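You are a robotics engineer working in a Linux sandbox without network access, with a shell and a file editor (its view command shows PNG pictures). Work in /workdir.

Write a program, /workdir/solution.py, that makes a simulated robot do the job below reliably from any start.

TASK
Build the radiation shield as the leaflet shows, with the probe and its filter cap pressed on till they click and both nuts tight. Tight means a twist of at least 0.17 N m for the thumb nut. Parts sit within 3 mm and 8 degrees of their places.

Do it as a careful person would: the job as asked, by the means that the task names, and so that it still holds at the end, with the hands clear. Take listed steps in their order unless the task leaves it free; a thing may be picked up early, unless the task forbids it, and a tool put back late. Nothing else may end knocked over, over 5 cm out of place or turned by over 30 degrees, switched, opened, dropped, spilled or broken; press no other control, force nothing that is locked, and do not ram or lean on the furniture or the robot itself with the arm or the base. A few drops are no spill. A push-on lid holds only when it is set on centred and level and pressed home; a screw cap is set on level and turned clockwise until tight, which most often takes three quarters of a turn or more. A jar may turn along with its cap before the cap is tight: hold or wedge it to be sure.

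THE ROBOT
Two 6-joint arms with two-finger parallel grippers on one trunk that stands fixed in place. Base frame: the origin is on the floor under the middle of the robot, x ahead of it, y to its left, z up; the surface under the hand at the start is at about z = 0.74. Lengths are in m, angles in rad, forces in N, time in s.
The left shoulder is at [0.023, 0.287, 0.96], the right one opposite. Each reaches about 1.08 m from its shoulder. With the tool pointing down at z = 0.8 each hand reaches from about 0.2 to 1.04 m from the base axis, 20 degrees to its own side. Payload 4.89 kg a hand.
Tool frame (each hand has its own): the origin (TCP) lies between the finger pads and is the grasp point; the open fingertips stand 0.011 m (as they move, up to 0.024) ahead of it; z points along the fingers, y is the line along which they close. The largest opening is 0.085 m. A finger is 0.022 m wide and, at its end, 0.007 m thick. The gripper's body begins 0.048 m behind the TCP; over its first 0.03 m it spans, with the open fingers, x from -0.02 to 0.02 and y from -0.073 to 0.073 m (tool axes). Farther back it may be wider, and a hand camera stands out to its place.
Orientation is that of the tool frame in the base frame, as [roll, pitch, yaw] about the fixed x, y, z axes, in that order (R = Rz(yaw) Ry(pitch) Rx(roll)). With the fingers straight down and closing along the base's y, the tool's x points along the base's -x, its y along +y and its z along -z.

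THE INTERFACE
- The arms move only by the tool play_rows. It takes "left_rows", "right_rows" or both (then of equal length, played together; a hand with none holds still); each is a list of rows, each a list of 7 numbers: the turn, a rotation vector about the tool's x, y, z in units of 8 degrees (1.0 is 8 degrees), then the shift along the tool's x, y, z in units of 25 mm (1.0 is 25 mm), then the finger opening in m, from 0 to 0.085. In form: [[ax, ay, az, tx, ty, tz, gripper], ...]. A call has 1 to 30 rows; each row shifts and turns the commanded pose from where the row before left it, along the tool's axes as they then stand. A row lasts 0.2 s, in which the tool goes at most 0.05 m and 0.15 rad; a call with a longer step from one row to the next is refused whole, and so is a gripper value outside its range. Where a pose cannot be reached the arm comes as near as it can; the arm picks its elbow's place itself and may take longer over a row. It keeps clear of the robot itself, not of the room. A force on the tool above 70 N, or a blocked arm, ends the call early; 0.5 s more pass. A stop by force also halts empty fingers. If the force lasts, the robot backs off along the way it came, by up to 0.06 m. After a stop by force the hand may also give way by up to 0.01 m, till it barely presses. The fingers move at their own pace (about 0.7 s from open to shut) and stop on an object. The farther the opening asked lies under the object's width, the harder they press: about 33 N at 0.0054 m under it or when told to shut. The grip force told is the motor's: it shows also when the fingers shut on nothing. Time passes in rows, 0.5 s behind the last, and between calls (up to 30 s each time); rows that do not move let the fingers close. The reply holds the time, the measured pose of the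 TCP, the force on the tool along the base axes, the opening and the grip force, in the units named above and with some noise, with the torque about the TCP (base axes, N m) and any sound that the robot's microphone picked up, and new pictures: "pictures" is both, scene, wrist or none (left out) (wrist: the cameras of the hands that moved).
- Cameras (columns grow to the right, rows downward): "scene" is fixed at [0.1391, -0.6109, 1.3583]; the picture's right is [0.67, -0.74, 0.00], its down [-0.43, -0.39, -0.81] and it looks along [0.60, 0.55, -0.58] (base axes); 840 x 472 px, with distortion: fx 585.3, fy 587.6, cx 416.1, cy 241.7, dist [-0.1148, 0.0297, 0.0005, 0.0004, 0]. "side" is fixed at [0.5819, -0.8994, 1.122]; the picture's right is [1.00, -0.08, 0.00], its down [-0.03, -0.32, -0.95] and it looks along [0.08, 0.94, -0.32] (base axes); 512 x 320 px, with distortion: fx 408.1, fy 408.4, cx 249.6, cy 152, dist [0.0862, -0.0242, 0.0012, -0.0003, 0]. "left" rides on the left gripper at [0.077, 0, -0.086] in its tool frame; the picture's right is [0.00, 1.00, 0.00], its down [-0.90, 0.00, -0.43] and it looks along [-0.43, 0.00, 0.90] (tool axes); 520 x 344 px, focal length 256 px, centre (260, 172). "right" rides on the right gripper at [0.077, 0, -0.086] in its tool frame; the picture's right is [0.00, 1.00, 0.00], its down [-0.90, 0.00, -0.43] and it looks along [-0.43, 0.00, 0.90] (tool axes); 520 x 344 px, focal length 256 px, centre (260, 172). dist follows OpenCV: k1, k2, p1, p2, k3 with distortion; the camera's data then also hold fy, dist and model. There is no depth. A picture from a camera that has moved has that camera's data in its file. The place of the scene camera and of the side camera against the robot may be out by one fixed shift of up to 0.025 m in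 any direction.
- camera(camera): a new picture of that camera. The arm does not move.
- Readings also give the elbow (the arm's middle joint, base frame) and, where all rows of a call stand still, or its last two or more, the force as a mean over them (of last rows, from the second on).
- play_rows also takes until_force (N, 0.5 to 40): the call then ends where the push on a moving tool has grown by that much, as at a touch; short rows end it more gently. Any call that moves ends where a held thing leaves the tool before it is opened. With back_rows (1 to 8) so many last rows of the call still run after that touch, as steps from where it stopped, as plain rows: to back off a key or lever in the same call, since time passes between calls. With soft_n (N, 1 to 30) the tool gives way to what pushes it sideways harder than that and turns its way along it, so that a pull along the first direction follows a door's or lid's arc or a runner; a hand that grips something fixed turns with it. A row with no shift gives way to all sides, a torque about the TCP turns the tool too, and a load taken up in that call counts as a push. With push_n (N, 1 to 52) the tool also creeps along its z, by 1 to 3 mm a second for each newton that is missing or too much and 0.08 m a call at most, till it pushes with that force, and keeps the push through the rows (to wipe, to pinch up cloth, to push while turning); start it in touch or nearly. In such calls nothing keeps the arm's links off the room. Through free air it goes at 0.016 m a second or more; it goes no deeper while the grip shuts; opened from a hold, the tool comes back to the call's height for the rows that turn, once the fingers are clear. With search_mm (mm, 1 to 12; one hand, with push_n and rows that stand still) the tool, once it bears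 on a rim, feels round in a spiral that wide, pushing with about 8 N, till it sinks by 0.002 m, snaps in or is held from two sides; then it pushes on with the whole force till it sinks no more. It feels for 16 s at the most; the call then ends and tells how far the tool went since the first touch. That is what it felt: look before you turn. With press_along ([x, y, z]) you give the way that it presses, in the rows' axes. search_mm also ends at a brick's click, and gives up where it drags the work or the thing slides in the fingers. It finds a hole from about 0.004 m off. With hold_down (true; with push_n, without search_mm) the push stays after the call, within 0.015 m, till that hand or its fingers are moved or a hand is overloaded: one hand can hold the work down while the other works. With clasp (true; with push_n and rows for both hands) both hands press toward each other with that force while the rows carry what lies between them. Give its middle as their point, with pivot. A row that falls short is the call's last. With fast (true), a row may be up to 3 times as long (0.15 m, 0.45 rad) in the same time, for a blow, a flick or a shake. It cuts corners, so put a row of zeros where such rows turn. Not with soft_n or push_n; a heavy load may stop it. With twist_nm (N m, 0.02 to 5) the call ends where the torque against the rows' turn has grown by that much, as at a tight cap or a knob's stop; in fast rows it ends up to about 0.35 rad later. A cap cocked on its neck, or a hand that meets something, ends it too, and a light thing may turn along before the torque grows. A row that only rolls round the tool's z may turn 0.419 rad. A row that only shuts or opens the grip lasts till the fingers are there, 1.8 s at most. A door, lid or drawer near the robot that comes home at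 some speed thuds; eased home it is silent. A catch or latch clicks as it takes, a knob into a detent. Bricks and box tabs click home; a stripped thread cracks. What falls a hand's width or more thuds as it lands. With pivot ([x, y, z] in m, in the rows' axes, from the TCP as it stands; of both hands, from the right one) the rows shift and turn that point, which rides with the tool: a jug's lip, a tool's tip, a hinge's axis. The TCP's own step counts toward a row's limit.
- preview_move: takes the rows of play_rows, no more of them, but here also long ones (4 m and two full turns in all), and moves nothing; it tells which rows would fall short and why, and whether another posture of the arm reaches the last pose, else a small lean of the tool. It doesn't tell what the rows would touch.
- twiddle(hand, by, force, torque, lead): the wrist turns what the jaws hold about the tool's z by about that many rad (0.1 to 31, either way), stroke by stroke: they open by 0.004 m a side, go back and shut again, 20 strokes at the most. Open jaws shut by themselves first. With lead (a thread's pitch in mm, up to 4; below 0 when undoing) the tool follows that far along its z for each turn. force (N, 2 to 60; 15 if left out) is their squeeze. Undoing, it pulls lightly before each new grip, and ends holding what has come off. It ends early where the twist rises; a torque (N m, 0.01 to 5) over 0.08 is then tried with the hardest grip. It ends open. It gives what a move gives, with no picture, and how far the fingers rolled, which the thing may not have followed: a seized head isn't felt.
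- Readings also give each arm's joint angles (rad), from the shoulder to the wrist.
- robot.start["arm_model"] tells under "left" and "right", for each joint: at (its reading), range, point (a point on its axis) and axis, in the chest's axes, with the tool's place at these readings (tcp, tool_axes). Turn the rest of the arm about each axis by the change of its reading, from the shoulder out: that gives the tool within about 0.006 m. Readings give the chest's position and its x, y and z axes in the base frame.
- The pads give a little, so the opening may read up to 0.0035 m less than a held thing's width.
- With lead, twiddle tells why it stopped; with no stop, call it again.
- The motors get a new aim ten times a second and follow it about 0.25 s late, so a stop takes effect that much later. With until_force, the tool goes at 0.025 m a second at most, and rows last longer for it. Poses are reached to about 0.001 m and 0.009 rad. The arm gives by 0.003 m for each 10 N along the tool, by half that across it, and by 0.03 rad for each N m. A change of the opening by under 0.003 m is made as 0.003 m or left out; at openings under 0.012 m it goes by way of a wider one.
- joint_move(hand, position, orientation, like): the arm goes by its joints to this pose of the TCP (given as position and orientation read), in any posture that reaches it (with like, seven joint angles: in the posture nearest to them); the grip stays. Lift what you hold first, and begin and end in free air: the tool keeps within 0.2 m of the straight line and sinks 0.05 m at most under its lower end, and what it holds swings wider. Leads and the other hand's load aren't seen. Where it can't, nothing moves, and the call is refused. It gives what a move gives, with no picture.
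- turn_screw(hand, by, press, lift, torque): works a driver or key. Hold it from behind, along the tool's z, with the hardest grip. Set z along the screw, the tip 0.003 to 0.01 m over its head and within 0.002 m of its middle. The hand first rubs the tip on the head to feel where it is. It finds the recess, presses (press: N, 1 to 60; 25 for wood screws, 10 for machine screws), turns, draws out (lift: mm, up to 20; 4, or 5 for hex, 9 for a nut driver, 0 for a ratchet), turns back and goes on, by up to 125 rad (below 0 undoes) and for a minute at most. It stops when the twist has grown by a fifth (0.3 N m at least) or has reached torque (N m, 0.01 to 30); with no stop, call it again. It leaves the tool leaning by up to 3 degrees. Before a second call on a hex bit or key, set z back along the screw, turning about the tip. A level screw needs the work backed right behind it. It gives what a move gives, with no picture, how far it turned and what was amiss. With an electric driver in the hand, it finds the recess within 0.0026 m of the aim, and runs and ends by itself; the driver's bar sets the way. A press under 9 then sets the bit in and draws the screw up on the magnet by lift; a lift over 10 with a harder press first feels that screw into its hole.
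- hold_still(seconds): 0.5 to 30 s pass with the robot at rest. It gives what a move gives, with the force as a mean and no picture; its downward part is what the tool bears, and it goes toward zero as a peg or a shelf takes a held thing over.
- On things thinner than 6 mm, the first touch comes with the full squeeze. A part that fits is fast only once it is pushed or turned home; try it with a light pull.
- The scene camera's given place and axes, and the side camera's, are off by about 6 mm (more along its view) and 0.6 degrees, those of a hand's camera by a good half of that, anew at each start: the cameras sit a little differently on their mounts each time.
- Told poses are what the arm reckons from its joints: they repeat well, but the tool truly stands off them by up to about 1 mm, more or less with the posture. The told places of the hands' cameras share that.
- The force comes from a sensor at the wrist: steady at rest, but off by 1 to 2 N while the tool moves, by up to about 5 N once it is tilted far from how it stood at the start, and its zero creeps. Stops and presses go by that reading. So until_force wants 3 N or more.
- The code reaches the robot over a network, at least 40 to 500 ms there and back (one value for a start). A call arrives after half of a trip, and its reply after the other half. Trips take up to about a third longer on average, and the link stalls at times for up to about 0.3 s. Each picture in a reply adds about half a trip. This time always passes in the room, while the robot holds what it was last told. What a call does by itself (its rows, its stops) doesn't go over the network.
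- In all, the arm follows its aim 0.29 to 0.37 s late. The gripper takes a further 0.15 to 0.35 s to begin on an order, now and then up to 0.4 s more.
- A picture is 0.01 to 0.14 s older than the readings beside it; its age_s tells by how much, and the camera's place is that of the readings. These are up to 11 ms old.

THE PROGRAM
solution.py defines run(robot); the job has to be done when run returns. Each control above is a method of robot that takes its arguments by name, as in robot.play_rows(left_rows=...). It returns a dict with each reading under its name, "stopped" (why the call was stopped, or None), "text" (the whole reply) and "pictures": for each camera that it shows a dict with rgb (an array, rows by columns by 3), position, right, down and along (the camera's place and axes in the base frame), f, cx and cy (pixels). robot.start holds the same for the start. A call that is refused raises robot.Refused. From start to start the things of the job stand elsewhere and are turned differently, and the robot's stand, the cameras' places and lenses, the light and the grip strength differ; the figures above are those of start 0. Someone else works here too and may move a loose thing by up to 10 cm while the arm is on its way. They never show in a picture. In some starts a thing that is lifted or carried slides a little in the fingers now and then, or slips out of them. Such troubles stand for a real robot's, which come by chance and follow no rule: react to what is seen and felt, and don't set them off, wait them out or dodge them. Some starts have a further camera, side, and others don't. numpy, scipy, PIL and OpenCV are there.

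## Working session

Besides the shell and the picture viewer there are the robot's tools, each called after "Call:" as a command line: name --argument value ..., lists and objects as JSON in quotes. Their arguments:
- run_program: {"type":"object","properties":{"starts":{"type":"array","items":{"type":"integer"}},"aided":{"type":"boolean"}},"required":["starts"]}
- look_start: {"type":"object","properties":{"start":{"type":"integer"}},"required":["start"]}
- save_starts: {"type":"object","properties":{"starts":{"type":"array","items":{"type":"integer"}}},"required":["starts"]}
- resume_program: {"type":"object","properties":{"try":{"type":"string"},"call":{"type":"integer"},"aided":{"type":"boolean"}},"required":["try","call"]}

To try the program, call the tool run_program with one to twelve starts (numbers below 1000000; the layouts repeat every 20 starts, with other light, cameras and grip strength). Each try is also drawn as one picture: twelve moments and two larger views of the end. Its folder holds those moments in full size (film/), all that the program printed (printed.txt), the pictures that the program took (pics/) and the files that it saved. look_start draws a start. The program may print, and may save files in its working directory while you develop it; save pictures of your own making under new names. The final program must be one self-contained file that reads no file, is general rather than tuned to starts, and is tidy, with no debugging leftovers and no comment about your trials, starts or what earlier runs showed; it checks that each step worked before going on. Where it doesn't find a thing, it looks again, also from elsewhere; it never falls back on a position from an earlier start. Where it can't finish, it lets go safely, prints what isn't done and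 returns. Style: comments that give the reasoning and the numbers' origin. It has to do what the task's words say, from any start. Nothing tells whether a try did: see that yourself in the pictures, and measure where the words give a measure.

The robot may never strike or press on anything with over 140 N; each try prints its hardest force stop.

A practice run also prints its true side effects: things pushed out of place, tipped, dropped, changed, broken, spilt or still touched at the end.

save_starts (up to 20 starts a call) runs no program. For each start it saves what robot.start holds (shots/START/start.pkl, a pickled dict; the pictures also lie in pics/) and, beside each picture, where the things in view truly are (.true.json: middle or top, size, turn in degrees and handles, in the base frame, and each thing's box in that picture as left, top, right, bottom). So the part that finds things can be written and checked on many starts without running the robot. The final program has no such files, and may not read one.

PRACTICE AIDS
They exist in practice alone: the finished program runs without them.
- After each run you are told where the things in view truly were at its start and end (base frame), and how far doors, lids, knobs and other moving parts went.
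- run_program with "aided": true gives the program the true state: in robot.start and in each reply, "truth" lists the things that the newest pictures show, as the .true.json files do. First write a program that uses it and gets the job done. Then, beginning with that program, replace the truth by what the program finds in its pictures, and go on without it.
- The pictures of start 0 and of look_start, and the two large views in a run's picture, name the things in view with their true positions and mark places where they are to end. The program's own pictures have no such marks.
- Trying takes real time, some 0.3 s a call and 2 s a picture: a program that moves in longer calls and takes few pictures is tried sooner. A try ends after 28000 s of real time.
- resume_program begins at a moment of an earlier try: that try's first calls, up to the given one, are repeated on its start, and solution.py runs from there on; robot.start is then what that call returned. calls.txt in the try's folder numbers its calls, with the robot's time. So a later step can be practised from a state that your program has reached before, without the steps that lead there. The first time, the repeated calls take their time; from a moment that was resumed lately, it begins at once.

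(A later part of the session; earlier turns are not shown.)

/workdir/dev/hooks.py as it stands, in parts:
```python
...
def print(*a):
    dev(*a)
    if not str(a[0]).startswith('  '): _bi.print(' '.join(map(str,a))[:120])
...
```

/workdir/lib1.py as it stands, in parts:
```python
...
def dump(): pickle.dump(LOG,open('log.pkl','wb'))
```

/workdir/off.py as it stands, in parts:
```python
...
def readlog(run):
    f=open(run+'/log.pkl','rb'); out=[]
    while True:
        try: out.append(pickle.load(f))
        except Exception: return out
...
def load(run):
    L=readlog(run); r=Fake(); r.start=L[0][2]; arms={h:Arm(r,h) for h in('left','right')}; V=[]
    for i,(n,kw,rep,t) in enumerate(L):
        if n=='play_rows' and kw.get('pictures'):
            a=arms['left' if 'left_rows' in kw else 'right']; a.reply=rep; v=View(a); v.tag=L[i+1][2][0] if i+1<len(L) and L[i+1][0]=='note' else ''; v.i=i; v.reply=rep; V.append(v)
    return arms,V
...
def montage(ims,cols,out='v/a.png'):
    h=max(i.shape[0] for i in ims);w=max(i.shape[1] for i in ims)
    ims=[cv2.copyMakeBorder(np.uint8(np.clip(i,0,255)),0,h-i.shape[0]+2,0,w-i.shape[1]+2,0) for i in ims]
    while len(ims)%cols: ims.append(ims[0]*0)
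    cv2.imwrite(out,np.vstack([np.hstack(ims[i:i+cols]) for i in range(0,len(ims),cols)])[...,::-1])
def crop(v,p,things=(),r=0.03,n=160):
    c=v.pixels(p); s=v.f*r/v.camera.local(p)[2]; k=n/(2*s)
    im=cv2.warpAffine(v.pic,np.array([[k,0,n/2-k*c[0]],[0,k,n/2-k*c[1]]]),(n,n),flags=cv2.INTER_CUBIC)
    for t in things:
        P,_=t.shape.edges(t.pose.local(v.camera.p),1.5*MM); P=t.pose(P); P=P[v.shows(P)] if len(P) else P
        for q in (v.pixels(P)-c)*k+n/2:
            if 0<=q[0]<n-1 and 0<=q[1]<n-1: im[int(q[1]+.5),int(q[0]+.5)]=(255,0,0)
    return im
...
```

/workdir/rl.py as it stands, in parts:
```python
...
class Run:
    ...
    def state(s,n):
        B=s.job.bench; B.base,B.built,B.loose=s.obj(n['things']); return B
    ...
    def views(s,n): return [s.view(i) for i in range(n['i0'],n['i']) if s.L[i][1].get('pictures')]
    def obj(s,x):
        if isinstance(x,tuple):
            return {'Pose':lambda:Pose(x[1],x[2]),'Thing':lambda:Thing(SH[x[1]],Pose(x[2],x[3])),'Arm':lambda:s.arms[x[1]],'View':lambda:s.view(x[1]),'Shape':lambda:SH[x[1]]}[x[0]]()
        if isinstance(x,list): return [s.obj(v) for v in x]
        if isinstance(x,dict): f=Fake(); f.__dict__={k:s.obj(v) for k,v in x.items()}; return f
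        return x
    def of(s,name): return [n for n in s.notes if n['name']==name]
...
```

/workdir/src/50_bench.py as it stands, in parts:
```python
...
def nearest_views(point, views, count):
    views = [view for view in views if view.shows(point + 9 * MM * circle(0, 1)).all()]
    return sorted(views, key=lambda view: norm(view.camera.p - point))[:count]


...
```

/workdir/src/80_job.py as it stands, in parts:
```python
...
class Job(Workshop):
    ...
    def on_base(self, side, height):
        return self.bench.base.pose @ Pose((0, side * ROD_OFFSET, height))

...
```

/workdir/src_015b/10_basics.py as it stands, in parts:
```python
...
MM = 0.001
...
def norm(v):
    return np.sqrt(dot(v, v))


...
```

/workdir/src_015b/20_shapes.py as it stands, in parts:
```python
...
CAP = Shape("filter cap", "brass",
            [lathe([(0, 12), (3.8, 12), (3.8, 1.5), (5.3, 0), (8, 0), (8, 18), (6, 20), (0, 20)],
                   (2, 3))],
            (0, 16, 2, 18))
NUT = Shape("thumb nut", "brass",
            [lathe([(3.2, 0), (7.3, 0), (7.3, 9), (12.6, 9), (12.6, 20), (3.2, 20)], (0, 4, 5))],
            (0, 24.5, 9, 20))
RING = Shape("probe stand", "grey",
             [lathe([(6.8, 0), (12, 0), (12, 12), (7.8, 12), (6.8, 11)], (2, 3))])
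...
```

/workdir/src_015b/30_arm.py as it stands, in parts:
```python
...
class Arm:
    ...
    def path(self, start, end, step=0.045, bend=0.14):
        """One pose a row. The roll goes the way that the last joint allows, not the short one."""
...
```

Call:
run_program --starts '[115,1007,1025,113,114,110,118,1002,1027,312,300,207]' --aided true

```text
start 115: the program ran to its end; ended at 756 s after 175 calls; force stops 0; side effects: none; picture: runs/018_start115/film.png
truly, at the start (base frame, m): rod spacer middle [0.589, -0.131, 0.747], turned 155.0 degrees; rod spacer middle [0.251, -0.297, 0.747], turned -17.0 degrees; louvre plate middle [0.342, 0.307, 0.757], turned -173.0 degrees; rod spacer middle [0.374, -0.275, 0.757], turned -92.0 degrees; rod spacer middle [0.407, -0.247, 0.757], turned -171.0 degrees; louvre plate middle [0.303, 0.075, 0.757], turned 113.0 degrees; rod spacer middle [0.291, -0.392, 0.747], turned 48.0 degrees; rod spacer middle [0.37, -0.301, 0.757], turned 176.0 degrees; louvre plate middle [0.563, 0.291, 0.757], turned -93.0 degrees; rod spacer middle [0.369, -0.248, 0.757], turned 89.0 degrees; rod spacer middle [0.379, -0.185, 0.757], turned -93.0 degrees; louvre plate middle [0.495, 0.135, 0.757], turned -90.0 degrees; rod spacer middle [0.296, -0.226, 0.757], turned -50.0 degrees; rod spacer middle [0.59, -0.349, 0.747], turned -1.0 degrees; shield roof middle [0.495, -0.17, 0.763], turned -90.0 degrees; air probe middle [0.618, -0.248, 0.748], turned -173.0 degrees
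truly, at the end (base frame, m): rod spacer middle [0.589, -0.131, 0.747], turned 155.0 degrees; rod spacer middle [0.251, -0.297, 0.747], turned -17.0 degrees; louvre plate middle [0.342, 0.307, 0.757], turned -173.0 degrees; rod spacer middle [0.374, -0.275, 0.757], turned -92.0 degrees; rod spacer middle [0.407, -0.247, 0.757], turned -171.0 degrees; louvre plate middle [0.303, 0.075, 0.757], turned 113.0 degrees; rod spacer middle [0.291, -0.392, 0.747], turned 48.0 degrees; rod spacer middle [0.37, -0.301, 0.757], turned 176.0 degrees; louvre plate middle [0.563, 0.291, 0.757], turned -93.0 degrees; rod spacer middle [0.369, -0.248, 0.757], turned 89.0 degrees; rod spacer middle [0.379, -0.185, 0.757], turned -93.0 degrees; louvre plate middle [0.495, 0.135, 0.757], turned -90.0 degrees; rod spacer middle [0.296, -0.226, 0.757], turned -50.0 degrees; rod spacer middle [0.59, -0.349, 0.747], turned -1.0 degrees; shield roof middle [0.495, -0.17, 0.763], turned -90.0 degrees; air probe middle [0.45, -0.01, 0.787], turned 14.0 degrees
Trouble with the probe: the held thing left the tool.
Trouble with the filter cap: the held thing left the tool.
Trouble with the filter cap: no filter cap was found.
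Trouble with the filter cap: the grip missed the filter cap.
Trouble with the filter cap: no filter cap was found.
Trouble with the filter cap: no filter cap was found.
Trouble with the filter cap: no filter cap was found.
Not done: the filter cap, the right spacer under louvre plate 1, the left spacer under louvre plate 1, louvre plate 1, t
end sim 756 real 949 cpu 166

start 1007: the program ran to its end; ended at 1788 s after 403 calls; force stops 0; side effects: none; picture: runs/018_start1007/film.png
truly, at the start (base frame, m): rod spacer middle [0.301, -0.259, 0.747], turned 20.0 degrees; rod spacer middle [0.595, 0.047, 0.757], turned 38.0 degrees; louvre plate middle [0.403, 0.335, 0.757], turned 91.0 degrees; rod spacer middle [0.452, -0.296, 0.757], turned 114.0 degrees; rod spacer middle [0.504, -0.253, 0.757], turned -34.0 degrees; louvre plate middle [0.339, 0.103, 0.757], turned 126.0 degrees; rod spacer middle [0.624, -0.225, 0.757], turned 1.0 degrees; rod spacer middle [0.617, -0.272, 0.757], turned 45.0 degrees; louvre plate middle [0.556, 0.271, 0.757], turned 86.0 degrees; rod spacer middle [0.327, -0.324, 0.757], turned 55.0 degrees; rod spacer middle [0.361, -0.219, 0.757], turned -101.0 degrees; louvre plate middle [0.545, 0.135, 0.757], turned -90.0 degrees; rod spacer middle [0.382, -0.189, 0.757], turned -169.0 degrees; rod spacer middle [0.529, -0.416, 0.747], turned -87.0 degrees; shield roof middle [0.536, -0.164, 0.763], turned 102.0 degrees; air probe middle [0.317, -0.186, 0.758], turned 41.0 degrees
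truly, at the end (base frame, m): rod spacer middle [0.499, -0.043, 0.818], turned 49.0 degrees; rod spacer middle [0.5, -0.043, 0.767], turned -22.0 degrees; louvre plate middle [0.5, -0.01, 0.77], turned 91.0 degrees; rod spacer middle [0.5, 0.023, 0.767], turned 161.0 degrees; rod spacer middle [0.499, -0.043, 0.835], turned -34.0 degrees; louvre plate middle [0.5, -0.01, 0.804], turned 90.0 degrees; rod spacer middle [0.5, 0.023, 0.784], turned 45.0 degrees; rod spacer middle [0.5, -0.043, 0.801], turned 91.0 degrees; louvre plate middle [0.5, -0.009, 0.821], turned 90.0 degrees; rod spacer middle [0.501, -0.043, 0.784], turned 118.0 degrees; rod spacer middle [0.499, 0.023, 0.818], turned -72.0 degrees; louvre plate middle [0.5, -0.01, 0.787], turned -90.0 degrees; rod spacer middle [0.499, 0.023, 0.835], turned -166.0 degrees; rod spacer middle [0.5, 0.023, 0.801], turned -29.0 degrees; shield roof middle [0.5, -0.011, 0.844], turned 90.0 degrees; air probe middle [0.5, -0.01, 0.786], turned 105.0 degrees
Trouble with the left spacer under the roof: no spacer was found.
The shield is built.
end sim 1788 real 3154 cpu 170

start 1025: the program ran to its end; ended at 1697 s after 407 calls; force stops 0; side effects: none; picture: runs/018_start1025/film.png
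truly, at the start (base frame, m): rod spacer middle [0.313, -0.312, 0.757], turned -50.0 degrees; rod spacer middle [0.373, -0.021, 0.757], turned -176.0 degrees; louvre plate middle [0.384, 0.246, 0.757], turned -89.0 degrees; rod spacer middle [0.367, -0.323, 0.757], turned -111.0 degrees; rod spacer middle [0.367, -0.357, 0.757], turned -159.0 degrees; louvre plate middle [0.338, -0.114, 0.757], turned 102.0 degrees; rod spacer middle [0.331, -0.487, 0.747], turned 51.0 degrees; rod spacer middle [0.455, -0.299, 0.757], turned -179.0 degrees; louvre plate middle [0.545, 0.18, 0.757], turned -90.0 degrees; rod spacer middle [0.563, -0.349, 0.757], turned -95.0 degrees; rod spacer middle [0.496, -0.39, 0.757], turned -159.0 degrees; louvre plate middle [0.545, 0.035, 0.757], turned -90.0 degrees; rod spacer middle [0.43, -0.359, 0.757], turned 9.0 degrees; rod spacer middle [0.6, -0.465, 0.757], turned 34.0 degrees; shield roof middle [0.531, -0.267, 0.763], turned 180.0 degrees; air probe middle [0.609, -0.355, 0.758], turned 60.0 degrees
truly, at the end (base frame, m): rod spacer middle [0.501, -0.077, 0.784], turned 31.0 degrees; rod spacer middle [0.5, -0.143, 0.767], turned -168.0 degrees; louvre plate middle [0.5, -0.11, 0.804], turned -90.0 degrees; rod spacer middle [0.5, -0.078, 0.818], turned -22.0 degrees; rod spacer middle [0.5, -0.143, 0.835], turned -129.0 degrees; louvre plate middle [0.501, -0.111, 0.77], turned 90.0 degrees; rod spacer middle [0.501, -0.077, 0.801], turned 180.0 degrees; rod spacer middle [0.499, -0.143, 0.818], turned -135.0 degrees; louvre plate middle [0.501, -0.109, 0.787], turned -90.0 degrees; rod spacer middle [0.5, -0.143, 0.801], turned -47.0 degrees; rod spacer middle [0.501, -0.078, 0.835], turned -115.0 degrees; louvre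 plate middle [0.5, -0.11, 0.821], turned -90.0 degrees; rod spacer middle [0.5, -0.143, 0.784], turned 71.0 degrees; shield roof middle [0.5, -0.111, 0.844], turned -91.0 degrees; air probe middle [0.5, -0.11, 0.787], turned 89.0 degrees; filter cap middle [0.5, -0.11, 0.81], turned -158.0 degrees
Trouble with louvre plate 4: no louvre plate was found.
The shield is built.
end sim 1697 real 2909 cpu 173

start 113: the program ran to its end; ended at 1556 s after 374 calls; force stops 0; side effects: none; picture: runs/018_start113/film.png
truly, at the start (base frame, m): rod spacer middle [0.916, -0.049, 0.757], turned 136.0 degrees; rod spacer middle [0.762, -0.143, 0.757], turned -109.0 degrees; louvre plate middle [0.728, 0.361, 0.755], turned -164.0 degrees; rod spacer middle [0.629, -0.325, 0.757], turned -123.0 degrees; rod spacer middle [0.761, -0.222, 0.757], turned 32.0 degrees; louvre plate middle [0.649, -0.033, 0.757], turned -173.0 degrees; rod spacer middle [0.824, -0.259, 0.757], turned -15.0 degrees; rod spacer middle [0.659, -0.285, 0.757], turned 139.0 degrees; louvre plate middle [0.925, 0.287, 0.757], turned -1.0 degrees; rod spacer middle [0.779, -0.275, 0.757], turned -81.0 degrees; rod spacer middle [0.925, -0.196, 0.757], turned -58.0 degrees; louvre plate middle [0.802, 0.138, 0.757], turned 112.0 degrees; rod spacer middle [0.624, -0.364, 0.757], turned 58.0 degrees; rod spacer middle [0.742, -0.391, 0.747], turned 93.0 degrees; shield roof middle [0.845, -0.17, 0.763], turned -90.0 degrees; air probe middle [0.887, -0.275, 0.758], turned 132.0 degrees
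truly, at the end (base frame, m): rod spacer middle [0.801, -0.044, 0.767], turned -163.0 degrees; rod spacer middle [0.8, 0.023, 0.784], turned -96.0 degrees; louvre plate middle [0.801, -0.01, 0.821], turned 90.0 degrees; louvre plate middle [0.801, -0.01, 0.787], turned -90.0 degrees; rod spacer middle [0.8, -0.043, 0.835], turned -16.0 degrees; rod spacer middle [0.8, -0.043, 0.784], turned 177.0 degrees; louvre plate middle [0.8, -0.01, 0.804], turned -90.0 degrees; rod spacer middle [0.801, 0.022, 0.835], turned -60.0 degrees; louvre plate middle [0.801, -0.01, 0.77], turned 90.0 degrees; shield roof middle [0.801, -0.011, 0.844], turned -91.0 degrees; air probe middle [0.801, -0.011, 0.786], turned -89.0 degrees; filter cap middle [0.801, -0.011, 0.81], turned 179.0 degrees; thumb nut middle [0.801, -0.044, 0.855], turned -59.0 degrees; thumb nut middle [0.801, 0.022, 0.854], turned 60.0 degrees; wire brush middle [0.45, -0.68, 0.87], turned 180.0 degrees; base plate middle [0.45, -0.85, 0.856], turned -180.0 degrees
The shield is built.
end sim 1556 real 2842 cpu 141

start 114: the program ran to its end; ended at 1559 s after 372 calls; force stops 0; side effects: none; picture: runs/018_start114/film.png
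truly, at the start (base frame, m): rod spacer middle [0.493, -0.304, 0.746], turned 90.0 degrees; rod spacer middle [0.821, 0.114, 0.757], turned 36.0 degrees; louvre plate middle [0.569, 0.313, 0.757], turned -179.0 degrees; rod spacer middle [0.57, -0.291, 0.757], turned 166.0 degrees; rod spacer middle [0.566, -0.227, 0.757], turned 118.0 degrees; louvre plate middle [0.553, 0.105, 0.757], turned -109.0 degrees; rod spacer middle [0.546, -0.418, 0.747], turned 83.0 degrees; rod spacer middle [0.524, -0.265, 0.757], turned 14.0 degrees; louvre plate middle [0.767, 0.236, 0.757], turned -126.0 degrees; rod spacer middle [0.538, -0.175, 0.757], turned 114.0 degrees; rod spacer middle [0.65, -0.2, 0.757], turned -15.0 degrees; louvre plate middle [0.545, -0.048, 0.757], turned -179.0 degrees; rod spacer middle [0.654, -0.245, 0.757], turned -39.0 degrees; rod spacer middle [0.594, -0.41, 0.747], turned 134.0 degrees; shield roof middle [0.745, -0.17, 0.763], turned -90.0 degrees; air probe middle [0.531, -0.208, 0.758], turned 10.0 degrees
truly, at the end (base frame, m): rod spacer middle [0.699, 0.022, 0.767], turned -22.0 degrees; louvre plate middle [0.7, -0.01, 0.804], turned 90.0 degrees; rod spacer middle [0.699, -0.043, 0.784], turned -141.0 degrees; rod spacer middle [0.7, -0.043, 0.835], turned 133.0 degrees; louvre plate middle [0.699, -0.009, 0.77], turned -90.0 degrees; rod spacer middle [0.699, -0.043, 0.767], turned 45.0 degrees; louvre plate middle [0.7, -0.009, 0.821], turned -90.0 degrees; rod spacer middle [0.699, 0.023, 0.801], turned 143.0 degrees; rod spacer middle [0.699, 0.023, 0.784], turned 7.0 degrees; louvre plate middle [0.699, -0.009, 0.787], turned -90.0 degrees; rod spacer middle [0.699, -0.043, 0.801], turned 4.0 degrees; shield roof middle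 [0.699, -0.011, 0.844], turned -90.0 degrees; air probe middle [0.699, -0.01, 0.786], turned -90.0 degrees; filter cap middle [0.699, -0.01, 0.81], turned -170.0 degrees; thumb nut middle [0.699, -0.043, 0.855], turned 40.0 degrees; thumb nut middle [0.699, 0.023, 0.855], turned 104.0 degrees
The shield is built.
end sim 1559 real 2845 cpu 138

start 110: the program ran to its end; ended at 1769 s after 392 calls; force stops 0; side effects: none; picture: runs/018_start110/film.png
truly, at the start (base frame, m): rod spacer middle [0.769, -0.166, 0.757], turned -144.0 degrees; rod spacer middle [0.673, -0.158, 0.757], turned 126.0 degrees; louvre plate middle [0.688, 0.337, 0.757], turned 89.0 degrees; rod spacer middle [0.628, -0.354, 0.757], turned 176.0 degrees; rod spacer middle [0.766, -0.26, 0.757], turned -25.0 degrees; louvre plate middle [0.651, 0.072, 0.757], turned -168.0 degrees; rod spacer middle [0.885, -0.275, 0.757], turned 55.0 degrees; rod spacer middle [0.717, -0.314, 0.757], turned 5.0 degrees; louvre plate middle [0.917, 0.284, 0.757], turned 105.0 degrees; rod spacer middle [0.667, -0.193, 0.757], turned 107.0 degrees; rod spacer middle [0.655, -0.413, 0.747], turned -159.0 degrees; louvre plate middle [0.845, 0.135, 0.757], turned -90.0 degrees; rod spacer middle [0.625, -0.295, 0.757], turned -67.0 degrees; rod spacer middle [0.923, -0.308, 0.757], turned -163.0 degrees; shield roof middle [0.885, -0.146, 0.763], turned 5.0 degrees; air probe middle [0.732, -0.241, 0.758], turned 78.0 degrees
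truly, at the end (base frame, m): louvre plate middle [0.8, -0.01, 0.804], turned 89.0 degrees; rod spacer middle [0.8, 0.023, 0.767], turned -157.0 degrees; rod spacer middle [0.8, 0.022, 0.835], turned -10.0 degrees; louvre plate middle [0.8, -0.011, 0.821], turned 89.0 degrees; rod spacer middle [0.799, -0.043, 0.835], turned 15.0 degrees; louvre plate middle [0.8, -0.01, 0.787], turned 89.0 degrees; rod spacer middle [0.8, 0.023, 0.801], turned -94.0 degrees; louvre plate middle [0.801, -0.009, 0.77], turned -91.0 degrees; rod spacer middle [0.801, 0.023, 0.784], turned -28.0 degrees; shield roof middle [0.8, -0.011, 0.844], turned 89.0 degrees; air probe middle [0.8, -0.01, 0.786], turned -91.0 degrees; filter cap middle [0.8, -0.01, 0.81], turned -99.0 degrees; thumb nut middle [0.799, -0.043, 0.854], turned 50.0 degrees; thumb nut middle [0.8, 0.023, 0.854], turned 69.0 degrees; wire brush middle [0.45, -0.68, 0.87], turned 180.0 degrees; base plate middle [0.45, -0.85, 0.856], turned -180.0 degrees
Trouble with the left spacer under louvre plate 2: the spacer has moved.
The shield is built.
end sim 1769 real 3001 cpu 159

start 118: the program ran to its end; ended at 740 s after 199 calls; force stops 0; side effects: none; picture: runs/018_start118/film.png
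truly, at the start (base frame, m): rod spacer middle [0.364, -0.086, 0.757], turned -103.0 degrees; rod spacer middle [0.397, -0.117, 0.757], turned 71.0 degrees; louvre plate middle [0.483, 0.243, 0.757], turned -161.0 degrees; rod spacer middle [0.698, -0.235, 0.746], turned -94.0 degrees; rod spacer middle [0.394, -0.326, 0.757], turned -175.0 degrees; louvre plate middle [0.396, 0.025, 0.757], turned 46.0 degrees; rod spacer middle [0.37, -0.456, 0.747], turned 114.0 degrees; rod spacer middle [0.374, -0.226, 0.757], turned -58.0 degrees; louvre plate middle [0.683, 0.239, 0.757], turned 172.0 degrees; rod spacer middle [0.516, -0.298, 0.757], turned 121.0 degrees; rod spacer middle [0.625, -0.312, 0.757], turned 69.0 degrees; louvre plate middle [0.639, 0.091, 0.757], turned -115.0 degrees; rod spacer middle [0.432, -0.236, 0.757], turned -56.0 degrees; rod spacer middle [0.655, -0.437, 0.746], turned 2.0 degrees; shield roof middle [0.595, -0.22, 0.763], turned -90.0 degrees; air probe middle [0.438, -0.33, 0.758], turned 46.0 degrees
truly, at the end (base frame, m): rod spacer middle [0.364, -0.086, 0.757], turned -103.0 degrees; rod spacer middle [0.397, -0.117, 0.757], turned 71.0 degrees; louvre plate middle [0.483, 0.243, 0.757], turned -161.0 degrees; rod spacer middle [0.698, -0.235, 0.746], turned -94.0 degrees; rod spacer middle [0.394, -0.326, 0.757], turned -175.0 degrees; louvre plate middle [0.396, 0.025, 0.757], turned 46.0 degrees; rod spacer middle [0.37, -0.456, 0.747], turned 114.0 degrees; rod spacer middle [0.374, -0.226, 0.757], turned -58.0 degrees; louvre plate middle [0.684, 0.239, 0.756], turned 172.0 degrees; rod spacer middle [0.516, -0.298, 0.757], turned 121.0 degrees; rod spacer middle [0.625, -0.312, 0.757], turned 69.0 degrees; louvre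 plate middle [0.639, 0.091, 0.757], turned -115.0 degrees; rod spacer middle [0.432, -0.236, 0.757], turned -56.0 degrees; rod spacer middle [0.655, -0.437, 0.746], turned 2.0 degrees; shield roof middle [0.595, -0.22, 0.763], turned -90.0 degrees; air probe middle [0.55, -0.058, 0.794], turned 92.0 degrees
Trouble with the probe: the probe does not go home.
Trouble with the probe: the probe does not go home.
Trouble with the probe: the probe does not go home.
Trouble with the probe: the probe does not go home.
Trouble with the probe: the probe does not go home.
Trouble with the probe: the probe does not go home.
Not done: the probe, the filter cap, the right spacer under louvre plate 1, the left spacer under louvre plate 1, louvre
end sim 740 real 909 cpu 59

start 1002: the program ran to its end; ended at 1875 s after 460 calls; force stops 0; side effects: none; picture: runs/018_start1002/film.png
truly, at the start (base frame, m): rod spacer middle [0.718, -0.001, 0.757], turned -135.0 degrees; rod spacer middle [0.442, -0.093, 0.757], turned -17.0 degrees; louvre plate middle [0.488, 0.261, 0.757], turned 14.0 degrees; rod spacer middle [0.426, -0.453, 0.747], turned 99.0 degrees; rod spacer middle [0.556, -0.236, 0.757], turned -90.0 degrees; louvre plate middle [0.476, 0.101, 0.757], turned 2.0 degrees; rod spacer middle [0.566, -0.341, 0.757], turned 41.0 degrees; rod spacer middle [0.443, -0.353, 0.757], turned -76.0 degrees; louvre plate middle [0.645, 0.23, 0.757], turned -90.0 degrees; rod spacer middle [0.422, -0.384, 0.757], turned 7.0 degrees; rod spacer middle [0.495, -0.321, 0.757], turned 149.0 degrees; louvre plate middle [0.645, 0.085, 0.757], turned -90.0 degrees; rod spacer middle [0.444, -0.314, 0.757], turned 75.0 degrees; rod spacer middle [0.671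, -0.414, 0.757], turned -106.0 degrees; shield roof middle [0.645, -0.22, 0.763], turned -90.0 degrees; air probe middle [0.556, -0.31, 0.758], turned -25.0 degrees
truly, at the end (base frame, m): rod spacer middle [0.599, -0.093, 0.767], turned -132.0 degrees; rod spacer middle [0.599, -0.028, 0.835], turned 45.0 degrees; louvre plate middle [0.599, -0.06, 0.787], turned -90.0 degrees; rod spacer middle [0.599, -0.093, 0.801], turned 175.0 degrees; rod spacer middle [0.599, -0.027, 0.784], turned -43.0 degrees; louvre plate middle [0.599, -0.06, 0.804], turned -91.0 degrees; rod spacer middle [0.599, -0.093, 0.835], turned 62.0 degrees; rod spacer middle [0.599, -0.093, 0.818], turned -32.0 degrees; louvre plate middle [0.599, -0.059, 0.77], turned -90.0 degrees; rod spacer middle [0.6, -0.027, 0.818], turned 67.0 degrees; rod spacer middle [0.599, -0.028, 0.767], turned -172.0 degrees; louvre plate middle [0.6, -0.06, 0.821], turned -90.0 degrees; rod spacer middle [0.599, -0.027, 0.801], turned 121.0 degrees; shield roof middle [0.599, -0.061, 0.844], turned -91.0 degrees; air probe middle [0.599, -0.06, 0.786], turned 104.0 degrees; filter cap middle [0.599, -0.06, 0.81], turned 135.0 degrees
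Trouble with the left spacer under louvre plate 1: the held thing left the tool.
Trouble with louvre plate 1: the held thing left the tool.
Trouble with louvre plate 4: no louvre plate was found.
The shield is built.
end sim 1875 real 3205 cpu 190

start 1027: the program ran to its end; ended at 1590 s after 386 calls; force stops 0; side effects: none; picture: runs/018_start1027/film.png
truly, at the start (base frame, m): rod spacer middle [0.301, -0.259, 0.747], turned 20.0 degrees; rod spacer middle [0.595, 0.047, 0.757], turned 38.0 degrees; louvre plate middle [0.403, 0.335, 0.757], turned 91.0 degrees; rod spacer middle [0.452, -0.296, 0.757], turned 114.0 degrees; rod spacer middle [0.504, -0.253, 0.757], turned -34.0 degrees; louvre plate middle [0.339, 0.103, 0.757], turned 126.0 degrees; rod spacer middle [0.624, -0.225, 0.757], turned 1.0 degrees; rod spacer middle [0.617, -0.272, 0.757], turned 45.0 degrees; louvre plate middle [0.556, 0.271, 0.757], turned 86.0 degrees; rod spacer middle [0.327, -0.324, 0.757], turned 55.0 degrees; rod spacer middle [0.361, -0.219, 0.757], turned -101.0 degrees; louvre plate middle [0.545, 0.135, 0.757], turned -90.0 degrees; rod spacer middle [0.382, -0.189, 0.757], turned -168.0 degrees; rod spacer middle [0.529, -0.416, 0.747], turned -87.0 degrees; shield roof middle [0.536, -0.164, 0.763], turned 102.0 degrees; air probe middle [0.317, -0.186, 0.758], turned 41.0 degrees
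truly, at the end (base frame, m): rod spacer middle [0.501, 0.023, 0.801], turned 80.0 degrees; rod spacer middle [0.501, 0.023, 0.767], turned -19.0 degrees; louvre plate middle [0.501, -0.009, 0.821], turned 90.0 degrees; rod spacer middle [0.501, -0.042, 0.767], turned 160.0 degrees; rod spacer middle [0.5, 0.022, 0.835], turned -64.0 degrees; louvre plate middle [0.501, -0.01, 0.804], turned 90.0 degrees; rod spacer middle [0.501, 0.024, 0.784], turned 45.0 degrees; rod spacer middle [0.5, -0.043, 0.801], turned 90.0 degrees; louvre plate middle [0.501, -0.009, 0.787], turned 90.0 degrees; rod spacer middle [0.5, -0.043, 0.784], turned 118.0 degrees; rod spacer middle [0.501, -0.042, 0.835], turned -85.0 degrees; louvre plate middle [0.501, -0.009, 0.77], turned -90.0 degrees; rod spacer middle [0.501, 0.023, 0.818], turned -135.0 degrees; rod spacer middle [0.5, -0.043, 0.818], turned -28.0 degrees; shield roof middle [0.501, -0.011, 0.844], turned 90.0 degrees; air probe middle [0.5, -0.01, 0.786], turned 105.0 degrees
The shield is built.
end sim 1590 real 2882 cpu 171

start 312: the program ran to its end; ended at 1609 s after 388 calls; force stops 0; side effects: none; picture: runs/018_start312/film.png
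truly, at the start (base frame, m): rod spacer middle [0.501, -0.054, 0.747], turned -158.0 degrees; rod spacer middle [0.823, -0.154, 0.757], turned -7.0 degrees; louvre plate middle [0.609, 0.355, 0.756], turned 9.0 degrees; rod spacer middle [0.517, -0.355, 0.757], turned -139.0 degrees; rod spacer middle [0.68, -0.25, 0.757], turned -147.0 degrees; louvre plate middle [0.595, 0.135, 0.757], turned -90.0 degrees; rod spacer middle [0.633, -0.223, 0.757], turned -21.0 degrees; rod spacer middle [0.639, -0.178, 0.757], turned 27.0 degrees; louvre plate middle [0.745, 0.28, 0.757], turned -90.0 degrees; rod spacer middle [0.573, -0.199, 0.757], turned -76.0 degrees; rod spacer middle [0.597, -0.241, 0.757], turned -18.0 degrees; louvre plate middle [0.745, 0.135, 0.757], turned -90.0 degrees; rod spacer middle [0.541, -0.213, 0.757], turned -96.0 degrees; rod spacer middle [0.688, -0.329, 0.757], turned -134.0 degrees; shield roof middle [0.745, -0.17, 0.763], turned -90.0 degrees; air probe middle [0.714, -0.253, 0.758], turned 79.0 degrees
truly, at the end (base frame, m): rod spacer middle [0.7, 0.024, 0.801], turned 172.0 degrees; rod spacer middle [0.7, 0.023, 0.835], turned 7.0 degrees; louvre plate middle [0.7, -0.009, 0.821], turned -90.0 degrees; louvre plate middle [0.7, -0.009, 0.804], turned -91.0 degrees; louvre plate middle [0.701, -0.009, 0.787], turned -90.0 degrees; rod spacer middle [0.7, 0.023, 0.818], turned -45.0 degrees; rod spacer middle [0.701, 0.024, 0.784], turned 34.0 degrees; louvre plate middle [0.7, -0.009, 0.77], turned -90.0 degrees; shield roof middle [0.701, -0.01, 0.844], turned -90.0 degrees; air probe middle [0.7, -0.009, 0.787], turned -76.0 degrees; filter cap middle [0.7, -0.009, 0.81], turned -1.0 degrees; thumb nut middle [0.7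, -0.042, 0.854], turned 98.0 degrees; thumb nut middle [0.7, 0.024, 0.854], turned 8.0 degrees; wire brush middle [0.35, -0.68, 0.87], turned -180.0 degrees; base plate middle [0.35, -0.85, 0.856], turned -180.0 degrees
The shield is built.
end sim 1609 real 2694 cpu 159

start 300: the program ran to its end; ended at 1713 s after 383 calls; force stops 0; side effects: none; picture: runs/018_start300/film.png
truly, at the start (base frame, m): rod spacer middle [0.641, -0.172, 0.757], turned -157.0 degrees; rod spacer middle [0.885, -0.066, 0.757], turned -34.0 degrees; louvre plate middle [0.673, 0.363, 0.755], turned -129.0 degrees; rod spacer middle [0.69, -0.274, 0.757], turned 9.0 degrees; rod spacer middle [0.643, -0.314, 0.757], turned 75.0 degrees; louvre plate middle [0.644, -0.012, 0.757], turned -30.0 degrees; rod spacer middle [0.757, -0.212, 0.757], turned 105.0 degrees; rod spacer middle [0.722, -0.272, 0.757], turned -170.0 degrees; louvre plate middle [0.884, 0.276, 0.757], turned -11.0 degrees; rod spacer middle [0.641, -0.281, 0.757], turned -15.0 degrees; rod spacer middle [0.704, -0.307, 0.757], turned 41.0 degrees; louvre plate middle [0.845, 0.135, 0.757], turned -90.0 degrees; rod spacer middle [0.625, -0.383, 0.747], turned 43.0 degrees; rod spacer middle [0.809, -0.4, 0.747], turned -19.0 degrees; shield roof middle [0.845, -0.17, 0.763], turned -90.0 degrees; air probe middle [0.715, -0.191, 0.758], turned 94.0 degrees
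truly, at the end (base frame, m): rod spacer middle [0.8, -0.042, 0.784], turned -145.0 degrees; rod spacer middle [0.8, 0.024, 0.767], turned -176.0 degrees; louvre plate middle [0.8, -0.009, 0.821], turned 89.0 degrees; rod spacer middle [0.801, 0.023, 0.835], turned 22.0 degrees; rod spacer middle [0.8, -0.042, 0.818], turned 76.0 degrees; louvre plate middle [0.8, -0.009, 0.804], turned -91.0 degrees; rod spacer middle [0.8, -0.042, 0.767], turned 136.0 degrees; rod spacer middle [0.8, -0.042, 0.835], turned -157.0 degrees; louvre plate middle [0.8, -0.009, 0.787], turned -91.0 degrees; rod spacer middle [0.801, 0.023, 0.818], turned 30.0 degrees; rod spacer middle [0.801, 0.023, 0.801], turned 97.0 degrees; louvre plate middle [0.801, -0.009, 0.77], turned -91.0 degrees; rod spacer middle [0.801, 0.024, 0.784], turned 75.0 degrees; rod spacer middle [0.8, -0.042, 0.801], turned -19.0 degrees; shield roof middle [0.801, -0.01, 0.844], turned -91.0 degrees; air probe middle [0.8, -0.01, 0.787], turned 165.0 degrees
The shield is built.
end sim 1712 real 2881 cpu 145

start 207: the program ran to its end; ended at 703 s after 177 calls; force stops 0; side effects: none; picture: runs/018_start207/film.png
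truly, at the start (base frame, m): rod spacer middle [0.301, -0.259, 0.747], turned 20.0 degrees; rod spacer middle [0.595, 0.047, 0.757], turned 38.0 degrees; louvre plate middle [0.403, 0.335, 0.757], turned 91.0 degrees; rod spacer middle [0.452, -0.296, 0.757], turned 114.0 degrees; rod spacer middle [0.504, -0.253, 0.757], turned -34.0 degrees; louvre plate middle [0.339, 0.103, 0.757], turned 126.0 degrees; rod spacer middle [0.624, -0.225, 0.757], turned 1.0 degrees; rod spacer middle [0.617, -0.272, 0.757], turned 45.0 degrees; louvre plate middle [0.556, 0.271, 0.757], turned 86.0 degrees; rod spacer middle [0.327, -0.324, 0.757], turned 55.0 degrees; rod spacer middle [0.361, -0.219, 0.757], turned -101.0 degrees; louvre plate middle [0.545, 0.135, 0.757], turned -90.0 degrees; rod spacer middle [0.382, -0.189, 0.757], turned -168.0 degrees; rod spacer middle [0.529, -0.416, 0.747], turned -87.0 degrees; shield roof middle [0.536, -0.164, 0.763], turned 102.0 degrees; air probe middle [0.317, -0.186, 0.758], turned 41.0 degrees
truly, at the end (base frame, m): rod spacer middle [0.301, -0.259, 0.747], turned 20.0 degrees; rod spacer middle [0.5, -0.043, 0.767], turned 6.0 degrees; louvre plate middle [0.403, 0.335, 0.757], turned 91.0 degrees; rod spacer middle [0.452, -0.296, 0.757], turned 114.0 degrees; rod spacer middle [0.504, -0.253, 0.757], turned -34.0 degrees; louvre plate middle [0.339, 0.103, 0.757], turned 126.0 degrees; rod spacer middle [0.624, -0.225, 0.757], turned 1.0 degrees; rod spacer middle [0.617, -0.272, 0.757], turned 45.0 degrees; louvre plate middle [0.556, 0.271, 0.757], turned 86.0 degrees; rod spacer middle [0.501, 0.023, 0.767], turned 103.0 degrees; rod spacer middle [0.361, -0.219, 0.757], turned -101.0 degrees; louvre plate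 middle [0.545, 0.135, 0.757], turned -90.0 degrees; rod spacer middle [0.382, -0.189, 0.757], turned -168.0 degrees; rod spacer middle [0.529, -0.416, 0.747], turned -87.0 degrees; shield roof middle [0.499, -0.01, 0.776], turned -90.0 degrees; air probe middle [0.317, -0.186, 0.758], turned 41.0 degrees
Trouble with louvre plate 1: the held thing left the tool.
The shield is built.
end sim 703 real 831 cpu 101
```

```bash
cd /workdir; cut -c1-150 runs/018_start115/dev.txt; echo; cut -c1-150 runs/018_start118/dev.txt | head -24; echo; tail -22 runs/018_start207/dev.txt | cut -c1-150; cat > t3.py <<'E'
exec(open('rl.py').read())
R=Run('018_118'); ims=[]; J=R.job
n=R.of('sight')[0]; h,v=R.obj(n['after']); ims.append(crop(v,v.tool(h.middle),[],.05,250))
for n in R.of('is_home')[:2]:
    ims+=[crop(v,J.on_base(0,.03).p,[],.045,250) for v in R.views(n)]
n=R.of('press')[0]
for i in range(R.of('sight')[0]['i'],n['i']+2):
    nm,kw,rep,_=R.L[i]
    if nm!='note': print(i,{a:b for a,b in kw.items() if 'rows' not in a},np.array(rep['right_position'])/MM,rep['right_force'],rep['right_width'],(rep['stopped'] or '')[:30])
montage(ims,5)
E
python t3.py
```

```text
 123 explored [10, 4, 1, 1, 1, 2, 1] [450.2  -9.9 760. ] [array([-0.1, -0.1, -0. ]), array([0.1, 0.1, 0. ])]
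 167 PICK probe right at [ 631. -321.  747.] lean 90 t25>-65 az89 x0 d1 g5 dr0
 173    hover 0.66 [-0.1  0.1  0.1]
 188    sight 0.56 [ 0.1 -0.2  0.1] [-0.  0. -0.] 15.6 0.56
 188    base [450.2  -9.9] -0.0 0.7 1
 192    try 0 depth 5.3 short 2.7 [ 0.3 -0.2] [ 1.2  0.6 -1.3]
 208    base [449.8  -9.8] 0.1 0.64 2
 208    built probe [0.  0.2 5.3] 0.3 [0.53 0.63 0.59] 0 2
 221    #65 heard: snap
 222 Trouble with the probe: the held thing left the tool.
 231    base [449.7  -9.6] 0.1 0.64 2
 231    built probe [ 0.5  0.2 -0.6] 1.4 [0.57 0.54 0.26] 0 2
 252    base [449.7  -9.7] -0.0 0.64 2
 252    built probe [-0.2  0.1  0.1] 0.4 [0.57 0.62 0.28] 0 2
 260 PICK filter cap right at [ 464. -404.  747.] lean 90 t14>-74 az89 x0 d2 g5 dr2
 266    hover 0.85 [ 0.  -0.1 -0. ]
 276 Trouble with the filter cap: the held thing left the tool.
 351 Trouble with the filter cap: no filter cap was found.
 470 PICK filter cap right at [ 451. -274.  761.] lean 0 t0>0 az59 x0 d9 g5 dr0
 478    hover 0.41 [-0.1  0.1  0.3]
 486 Trouble with the filter cap: the grip missed the filter cap.
 557 Trouble with the filter cap: no filter cap was found.
 646 Trouble with the filter cap: no filter cap was found.
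 734 Trouble with the filter cap: no filter cap was found.
 756 Not done: the filter cap, the right spacer under louvre plate 1, the left spacer under louvre plate 1, louvre plate 1, the right spacer under lou
 756 end sim 756 real 949 cpu 166

 120 explored [10, 4, 1, 1, 1, 2, 1] [549.9 -59.6 760. ] [array([-0.4,  0.2,  0. ]), array([ 0.4, -0.2, -0. ])]
 163 PICK probe right at [ 438. -330.  758.] lean 90 t14>-74 az90 x0 d3 g5 dr0
 169    hover 0.78 [ 0.1 -0.   0.1]
 187    sight 0.56 [ 0.  -0.1  0. ] [ 0. -0.  0.] 16.0 0.56
 187    base [550.1 -60.3] 0.0 0.75 1
 191    try 0 depth 1.0 short 7.0 [-0.2  0.4] [ 1.4  0.1 -1.3]
 206    base [549.8 -59.8] 0.1 0.71 2
 206    built probe [-0.3 -0.4  8.9] 0.6 [0.4  0.6  0.64] 0 2
 219    #65 heard: snap
 231    base [550.1 -59.8] -1.2 0.39 2
 231    built probe [-2.  -1.5  7.7] 0.8 [0.33 0.61 0.61] 0 2
 254    base [550.2 -59.7] -1.5 0.38 2
 254    built probe [-2.2 -1.5  7.7] 0.4 [0.35 0.59 0.6 ] 0 2
 276    base [549.7 -59.7] -2.0 0.39 2
 276    built probe [-1.1 -0.9  7.4] 1.5 [0.36 0.59 0.59] 0 2
 287 Trouble with the probe: the probe does not go home.
 298    base [548.5 -60.2] -2.8 0.44 2
 298    built probe [-0.3 -0.4  7.6] 0.5 [0.4  0.59 0.61] 0 2
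 321    base [548.  -60.6] -3.0 0.53 2
 321    built probe [ 0.5 -0.2  8.1] 1.3 [0.27 0.56 0.58] 0 2
 343    base [548.1 -60.4] -3.1 0.54 2
 343    built probe [0.4 0.2 7.7] 0.8 [0.3  0.59 0.59] 0 2
 365    base [548.1 -60.6] -3.0 0.55 2
 365    built probe [ 0.4 -0.1  7.6] 0.4 [0.28 0.6  0.59] 0 2

 395 PICK spacer right at [ 327. -324.  757.] lean 0 t-14>-14 az30 x-3 d3 g5 dr27
 403    hover 0.73 [-0. -0. -0.]
 415    sight 0.71 [ 0. -0.  0.] [-0. -0. -0.] 13.9 0.71
 415    base [500.2  -9.6] -0.2 0.73 1
 430    try 0 depth 70.8 short 1.7 [0.3 0. ] [-0.2 -0.2  0.5]
 441    base [500.   -9.5] 0.1 0.7 2
 441    built spacer [ 0.8 -0.   0.4] 2.3 [0.59 0.39 0.19] 0.19 2
 449 PICK roof right at [ 464. -160.  764.] lean 179 t0>29 az-32 x0 d-15 g5 dr0
 457    hover 0.71 [ 0. -0.  0.]
 471    sight 0.37 [-0.8  0.5  1.6] [-2.7  0.4 -1. ] 3.2 0.37
 479    taker 0.69 [-0.9 -1.4  0.2]
 532 PICK roof right at [ 459. -196.  763.] lean 1 t0>0 az105 x0 d6 g5 dr0
 537    hover 0.72 [-0.  -0.1  0. ]
 545 Trouble with louvre plate 1: the held thing left the tool.
 645 PICK roof right at [ 459. -196.  764.] lean 0 t0>0 az90 x0 d6 g5 dr0
 650    hover 0.77 [-0.1 -0.   0.1]
 665    sight 0.59 [ 0.7 -0.   0.2] [ 0.2 -0.7 -0.1] 18.9 0.59
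 682    try 0 depth 86.0 short -0.0 [-0.5 -0.9] [-0.1 -0.3  1.3]
 693    base [500.2  -9.6] 0.1 0.63 2
 693    built roof [-0.7 -0.1 -0.2] 0.5 [0.73 0.34 0.35] 0.39 2
 703 The shield is built.
 703 end sim 703 real 831 cpu 101
53 {} [549.3 -39.5 811.7] [1.8, -0.3, -0.9] 0.016 
54 {} [549.3 -39.5 808.9] [1.6, -0.3, -1.0] 0.016 
55 {'until_force': 8.0} [549.3 -39.1 803.4] [1.4, 0.1, -1.3] 0.016 stopped in row 8 (right hand):
57 {} [549.3 -39.1 803.6] [1.6, -0.2, -1.2] 0.0249 
58 {} [549.1 -39.3 833.2] [1.4, 0.1, -1.5] 0.0249 
59 {'pictures': 'wrist'} [474.9 -70.4 874.2] [0.6, 0.1, -0.2] 0.0851 
60 {'pictures': 'wrist'} [517.8 -85.7 874.5] [-0.1, -0.1, -0.3] 0.0851 
62 {'pictures': 'wrist'} [548.7 -60.6 858.5] [0.2, -0.8, -0.1] 0.0101 
63 {'until_force': 4.0} [548.7 -60.4 833. ] [0.0, -0.1, 0.1] 0.0101 stopped in row 15 (right hand)
64 {'push_n': 15} [550.1 -59.8 829. ] [-0.7, 0.0, 14.0] 0.0101 
65 {'push_n': 25} [549.9 -59.5 824.3] [-4.1, -1.5, 26.2] 0.0073 
67 {} [548.8 -61.  843.1] [0.4, -0.5, -5.4] 0.0073 
```

View /workdir/v/a.png

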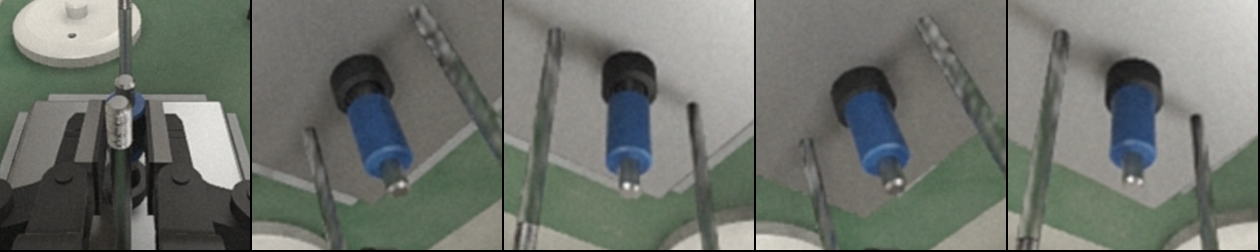

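```bash
cd /workdir && cat > slim.py <<'E'
# picture-free copies of the logs
exec(open('off.py').read())
def slim(d):
    f=d+'/slim.pkl'
    if not os.path.exists(f):
        L=readlog(d)
        for e in L:
            if e[0]=='note': e[2][1].pop('bench',None)
            else: e[2]['pictures']={}
        pickle.dump(L,open(f,'wb'))
    return pickle.load(open(f,'rb'))
E
cat > t3.py <<'E'
exec(open('slim.py').read())
for d in sorted(glob.glob('runs/01[458]*')):
    L=slim(d); N=[(i,e[2][1]) for i,e in enumerate(L) if e[0]=='note' and e[2][0]=='press']
    if not N: continue
    i,n=N[0]; out=[]
    for nm,kw,rep,_ in L[n['i0']:i+2]:
        if nm=='note': continue
        h='left' if 'left_rows' in kw else 'right'; out.append('%s:%.1f/%d/%d'%(kw.get('push_n',''),rep[h+'_width']/MM,rep[h+'_grasp_force'],rep[h+'_force'][2]))
    print(d[5:],*out)
E
python t3.py; cat > t2.py <<'E'
exec(open('rl.py').read())
R=Run('018_115'); P=None
for e in R.L:
    if e[0]=='note': continue
    T=e[2].get('truth') or []; T=T['things'] if isinstance(T,dict) else T
    for t in T:
        if t['name']=='filter cap' and (P is None or norm(P-t['centre'])>.002): P=np.array(t['centre']); print(e[2]['time'],t['centre'])
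V=R.views(R.of('survey')[0]); B=R.state(R.of('survey')[0]); print([(t.shape.name,t.middle/MM) for t in B.loose if t.shape in(NUT,CAP,RING)])
ims=[crop(v,P,[],.05,220) for v in nearest_views(P,V,4)]
n=R.of('pick')[-1]; plan,W=R.obj(n['before']); ims+=[crop(v,plan.thing.middle,[plan.thing],.05,220) for v in W+R.views(n)]
montage(ims,4)
E
python t2.py
```

```text
014_start100 :9.5/0/0 :9.5/0/0 15:10.0/0/11 :9.5/0/0
014_start102 :9.6/0/0 :9.6/0/1 15:9.6/0/14 25:7.2/5/26 :6.8/4/-5
014_start104 :10.0/0/0 :10.0/0/1 15:10.0/0/16 25:10.0/0/25 :10.0/0/0
014_start105 :8.8/0/0 :8.8/0/0 15:8.8/0/15 25:9.2/1/25 :8.8/0/-1
014_start108 :9.5/0/0 :9.5/0/0 15:9.5/0/14 25:10.1/1/25 35:10.4/1/34 :9.5/0/0
014_start110 :10.1/0/0 :10.1/0/0 15:10.1/0/15 25:10.4/1/25 :10.1/0/0
014_start112 :9.5/0/0 :9.5/0/0 15:9.5/0/14 25:9.9/0/21 :9.5/0/0
014_start117 :10.0/0/0 :10.0/0/0 15:10.0/0/14 25:7.1/7/24 :7.1/5/-4
014_start118 :9.5/0/0 :10.1/1/1 15:9.5/0/13 25:10.1/1/25 :9.5/0/0
014_start119 :9.9/0/1 :10.4/0/2 15:7.2/0/14 25:7.2/1/25 35:7.5/1/34 :9.6/0/0
015_start101 :10.0/0/0 :10.0/0/0 15:10.0/0/14 :10.0/0/0
015_start103 :9.1/0/0 :9.1/0/0 15:9.1/0/14 25:9.5/1/27 :9.1/0/0
015_start106 :9.2/0/0 :9.2/0/1 15:9.5/0/13 25:9.5/1/25 :9.2/0/0
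015_start109 :10.1/0/0 :10.1/0/1 15:10.4/0/15 25:7.2/7/24 :7.2/6/-4
015_start111 :10.1/0/0 :10.1/0/1 15:10.4/0/14 25:6.8/6/26 :6.8/5/-6
015_start115 :9.6/0/0 :9.6/0/1 15:9.6/0/14 25:9.6/1/24 :9.6/0/0
015_start116 :8.7/0/0 :8.7/0/1 15:8.5/0/15 25:8.5/0/18 :8.7/0/0
015_start218 :10.1/0/0 :10.1/0/0 15:10.1/0/12 25:7.2/7/23 :7.2/5/-5
018_start1002 :10.0/0/0 :10.0/0/1 15:10.4/1/15 25:6.7/9/25 :6.7/8/-5
018_start1007 :10.0/0/0 :10.0/0/1 15:10.0/1/14 25:10.5/1/24 :10.0/0/0
018_start1025 :10.0/0/0 :10.0/0/1 15:10.0/0/11 :10.0/0/0
018_start1027 :9.6/0/0 :9.6/0/0 15:9.6/0/14 25:9.9/2/24 :9.6/0/0
018_start110 :10.1/0/0 :10.1/0/0 15:10.1/0/14 25:7.3/6/25 :7.3/5/-6
018_start113 :10.1/0/0 :10.1/0/1 15:10.4/1/14 25:10.1/0/23 :10.1/0/0
018_start114 :8.8/0/0 :8.8/0/1 15:8.8/0/15 25:8.8/0/25 35:9.2/2/35 :8.8/0/0
018_start115 :10.0/0/0 :10.0/0/1 15:6.8/25/14 25:7.2/2/25 :10.0/0/0
018_start118 :10.1/0/0 :10.1/0/0 15:10.1/0/14 25:7.3/6/26 :7.3/5/-5
018_start300 :8.8/0/0 :8.8/0/1 15:9.1/0/13 25:9.1/1/19 :8.8/0/0
018_start312 :10.0/0/0 :10.3/0/1 15:7.2/1/13 25:7.2/2/25 :10.0/0/0
[('thumb nut', array([ 545.16, -409.7 ,  749.59])), ('thumb nut', array([ 506.36, -277.74,  759.43])), ('probe stand', array([ 450.28, -271.76,  756.11]))]Traceback (most recent call last):
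  File "/workdir/t2.py", line 9, in <module>
    ims=[crop(v,P,[],.05,220) for v in nearest_views(P,V,4)]
                                       ~~~~~~~~~~~~~^^^^^^^
  File "/workdir/src/50_bench.py", line 32, in nearest_views
    views = [view for view in views if view.shows(point + 9 * MM * circle(0, 1)).all()]
                                                  ~~~~~~^~~~~~~~~~~~~~~~~~~~~~~
TypeError: unsupported operand type(s) for +: 'NoneType' and 'float'
```

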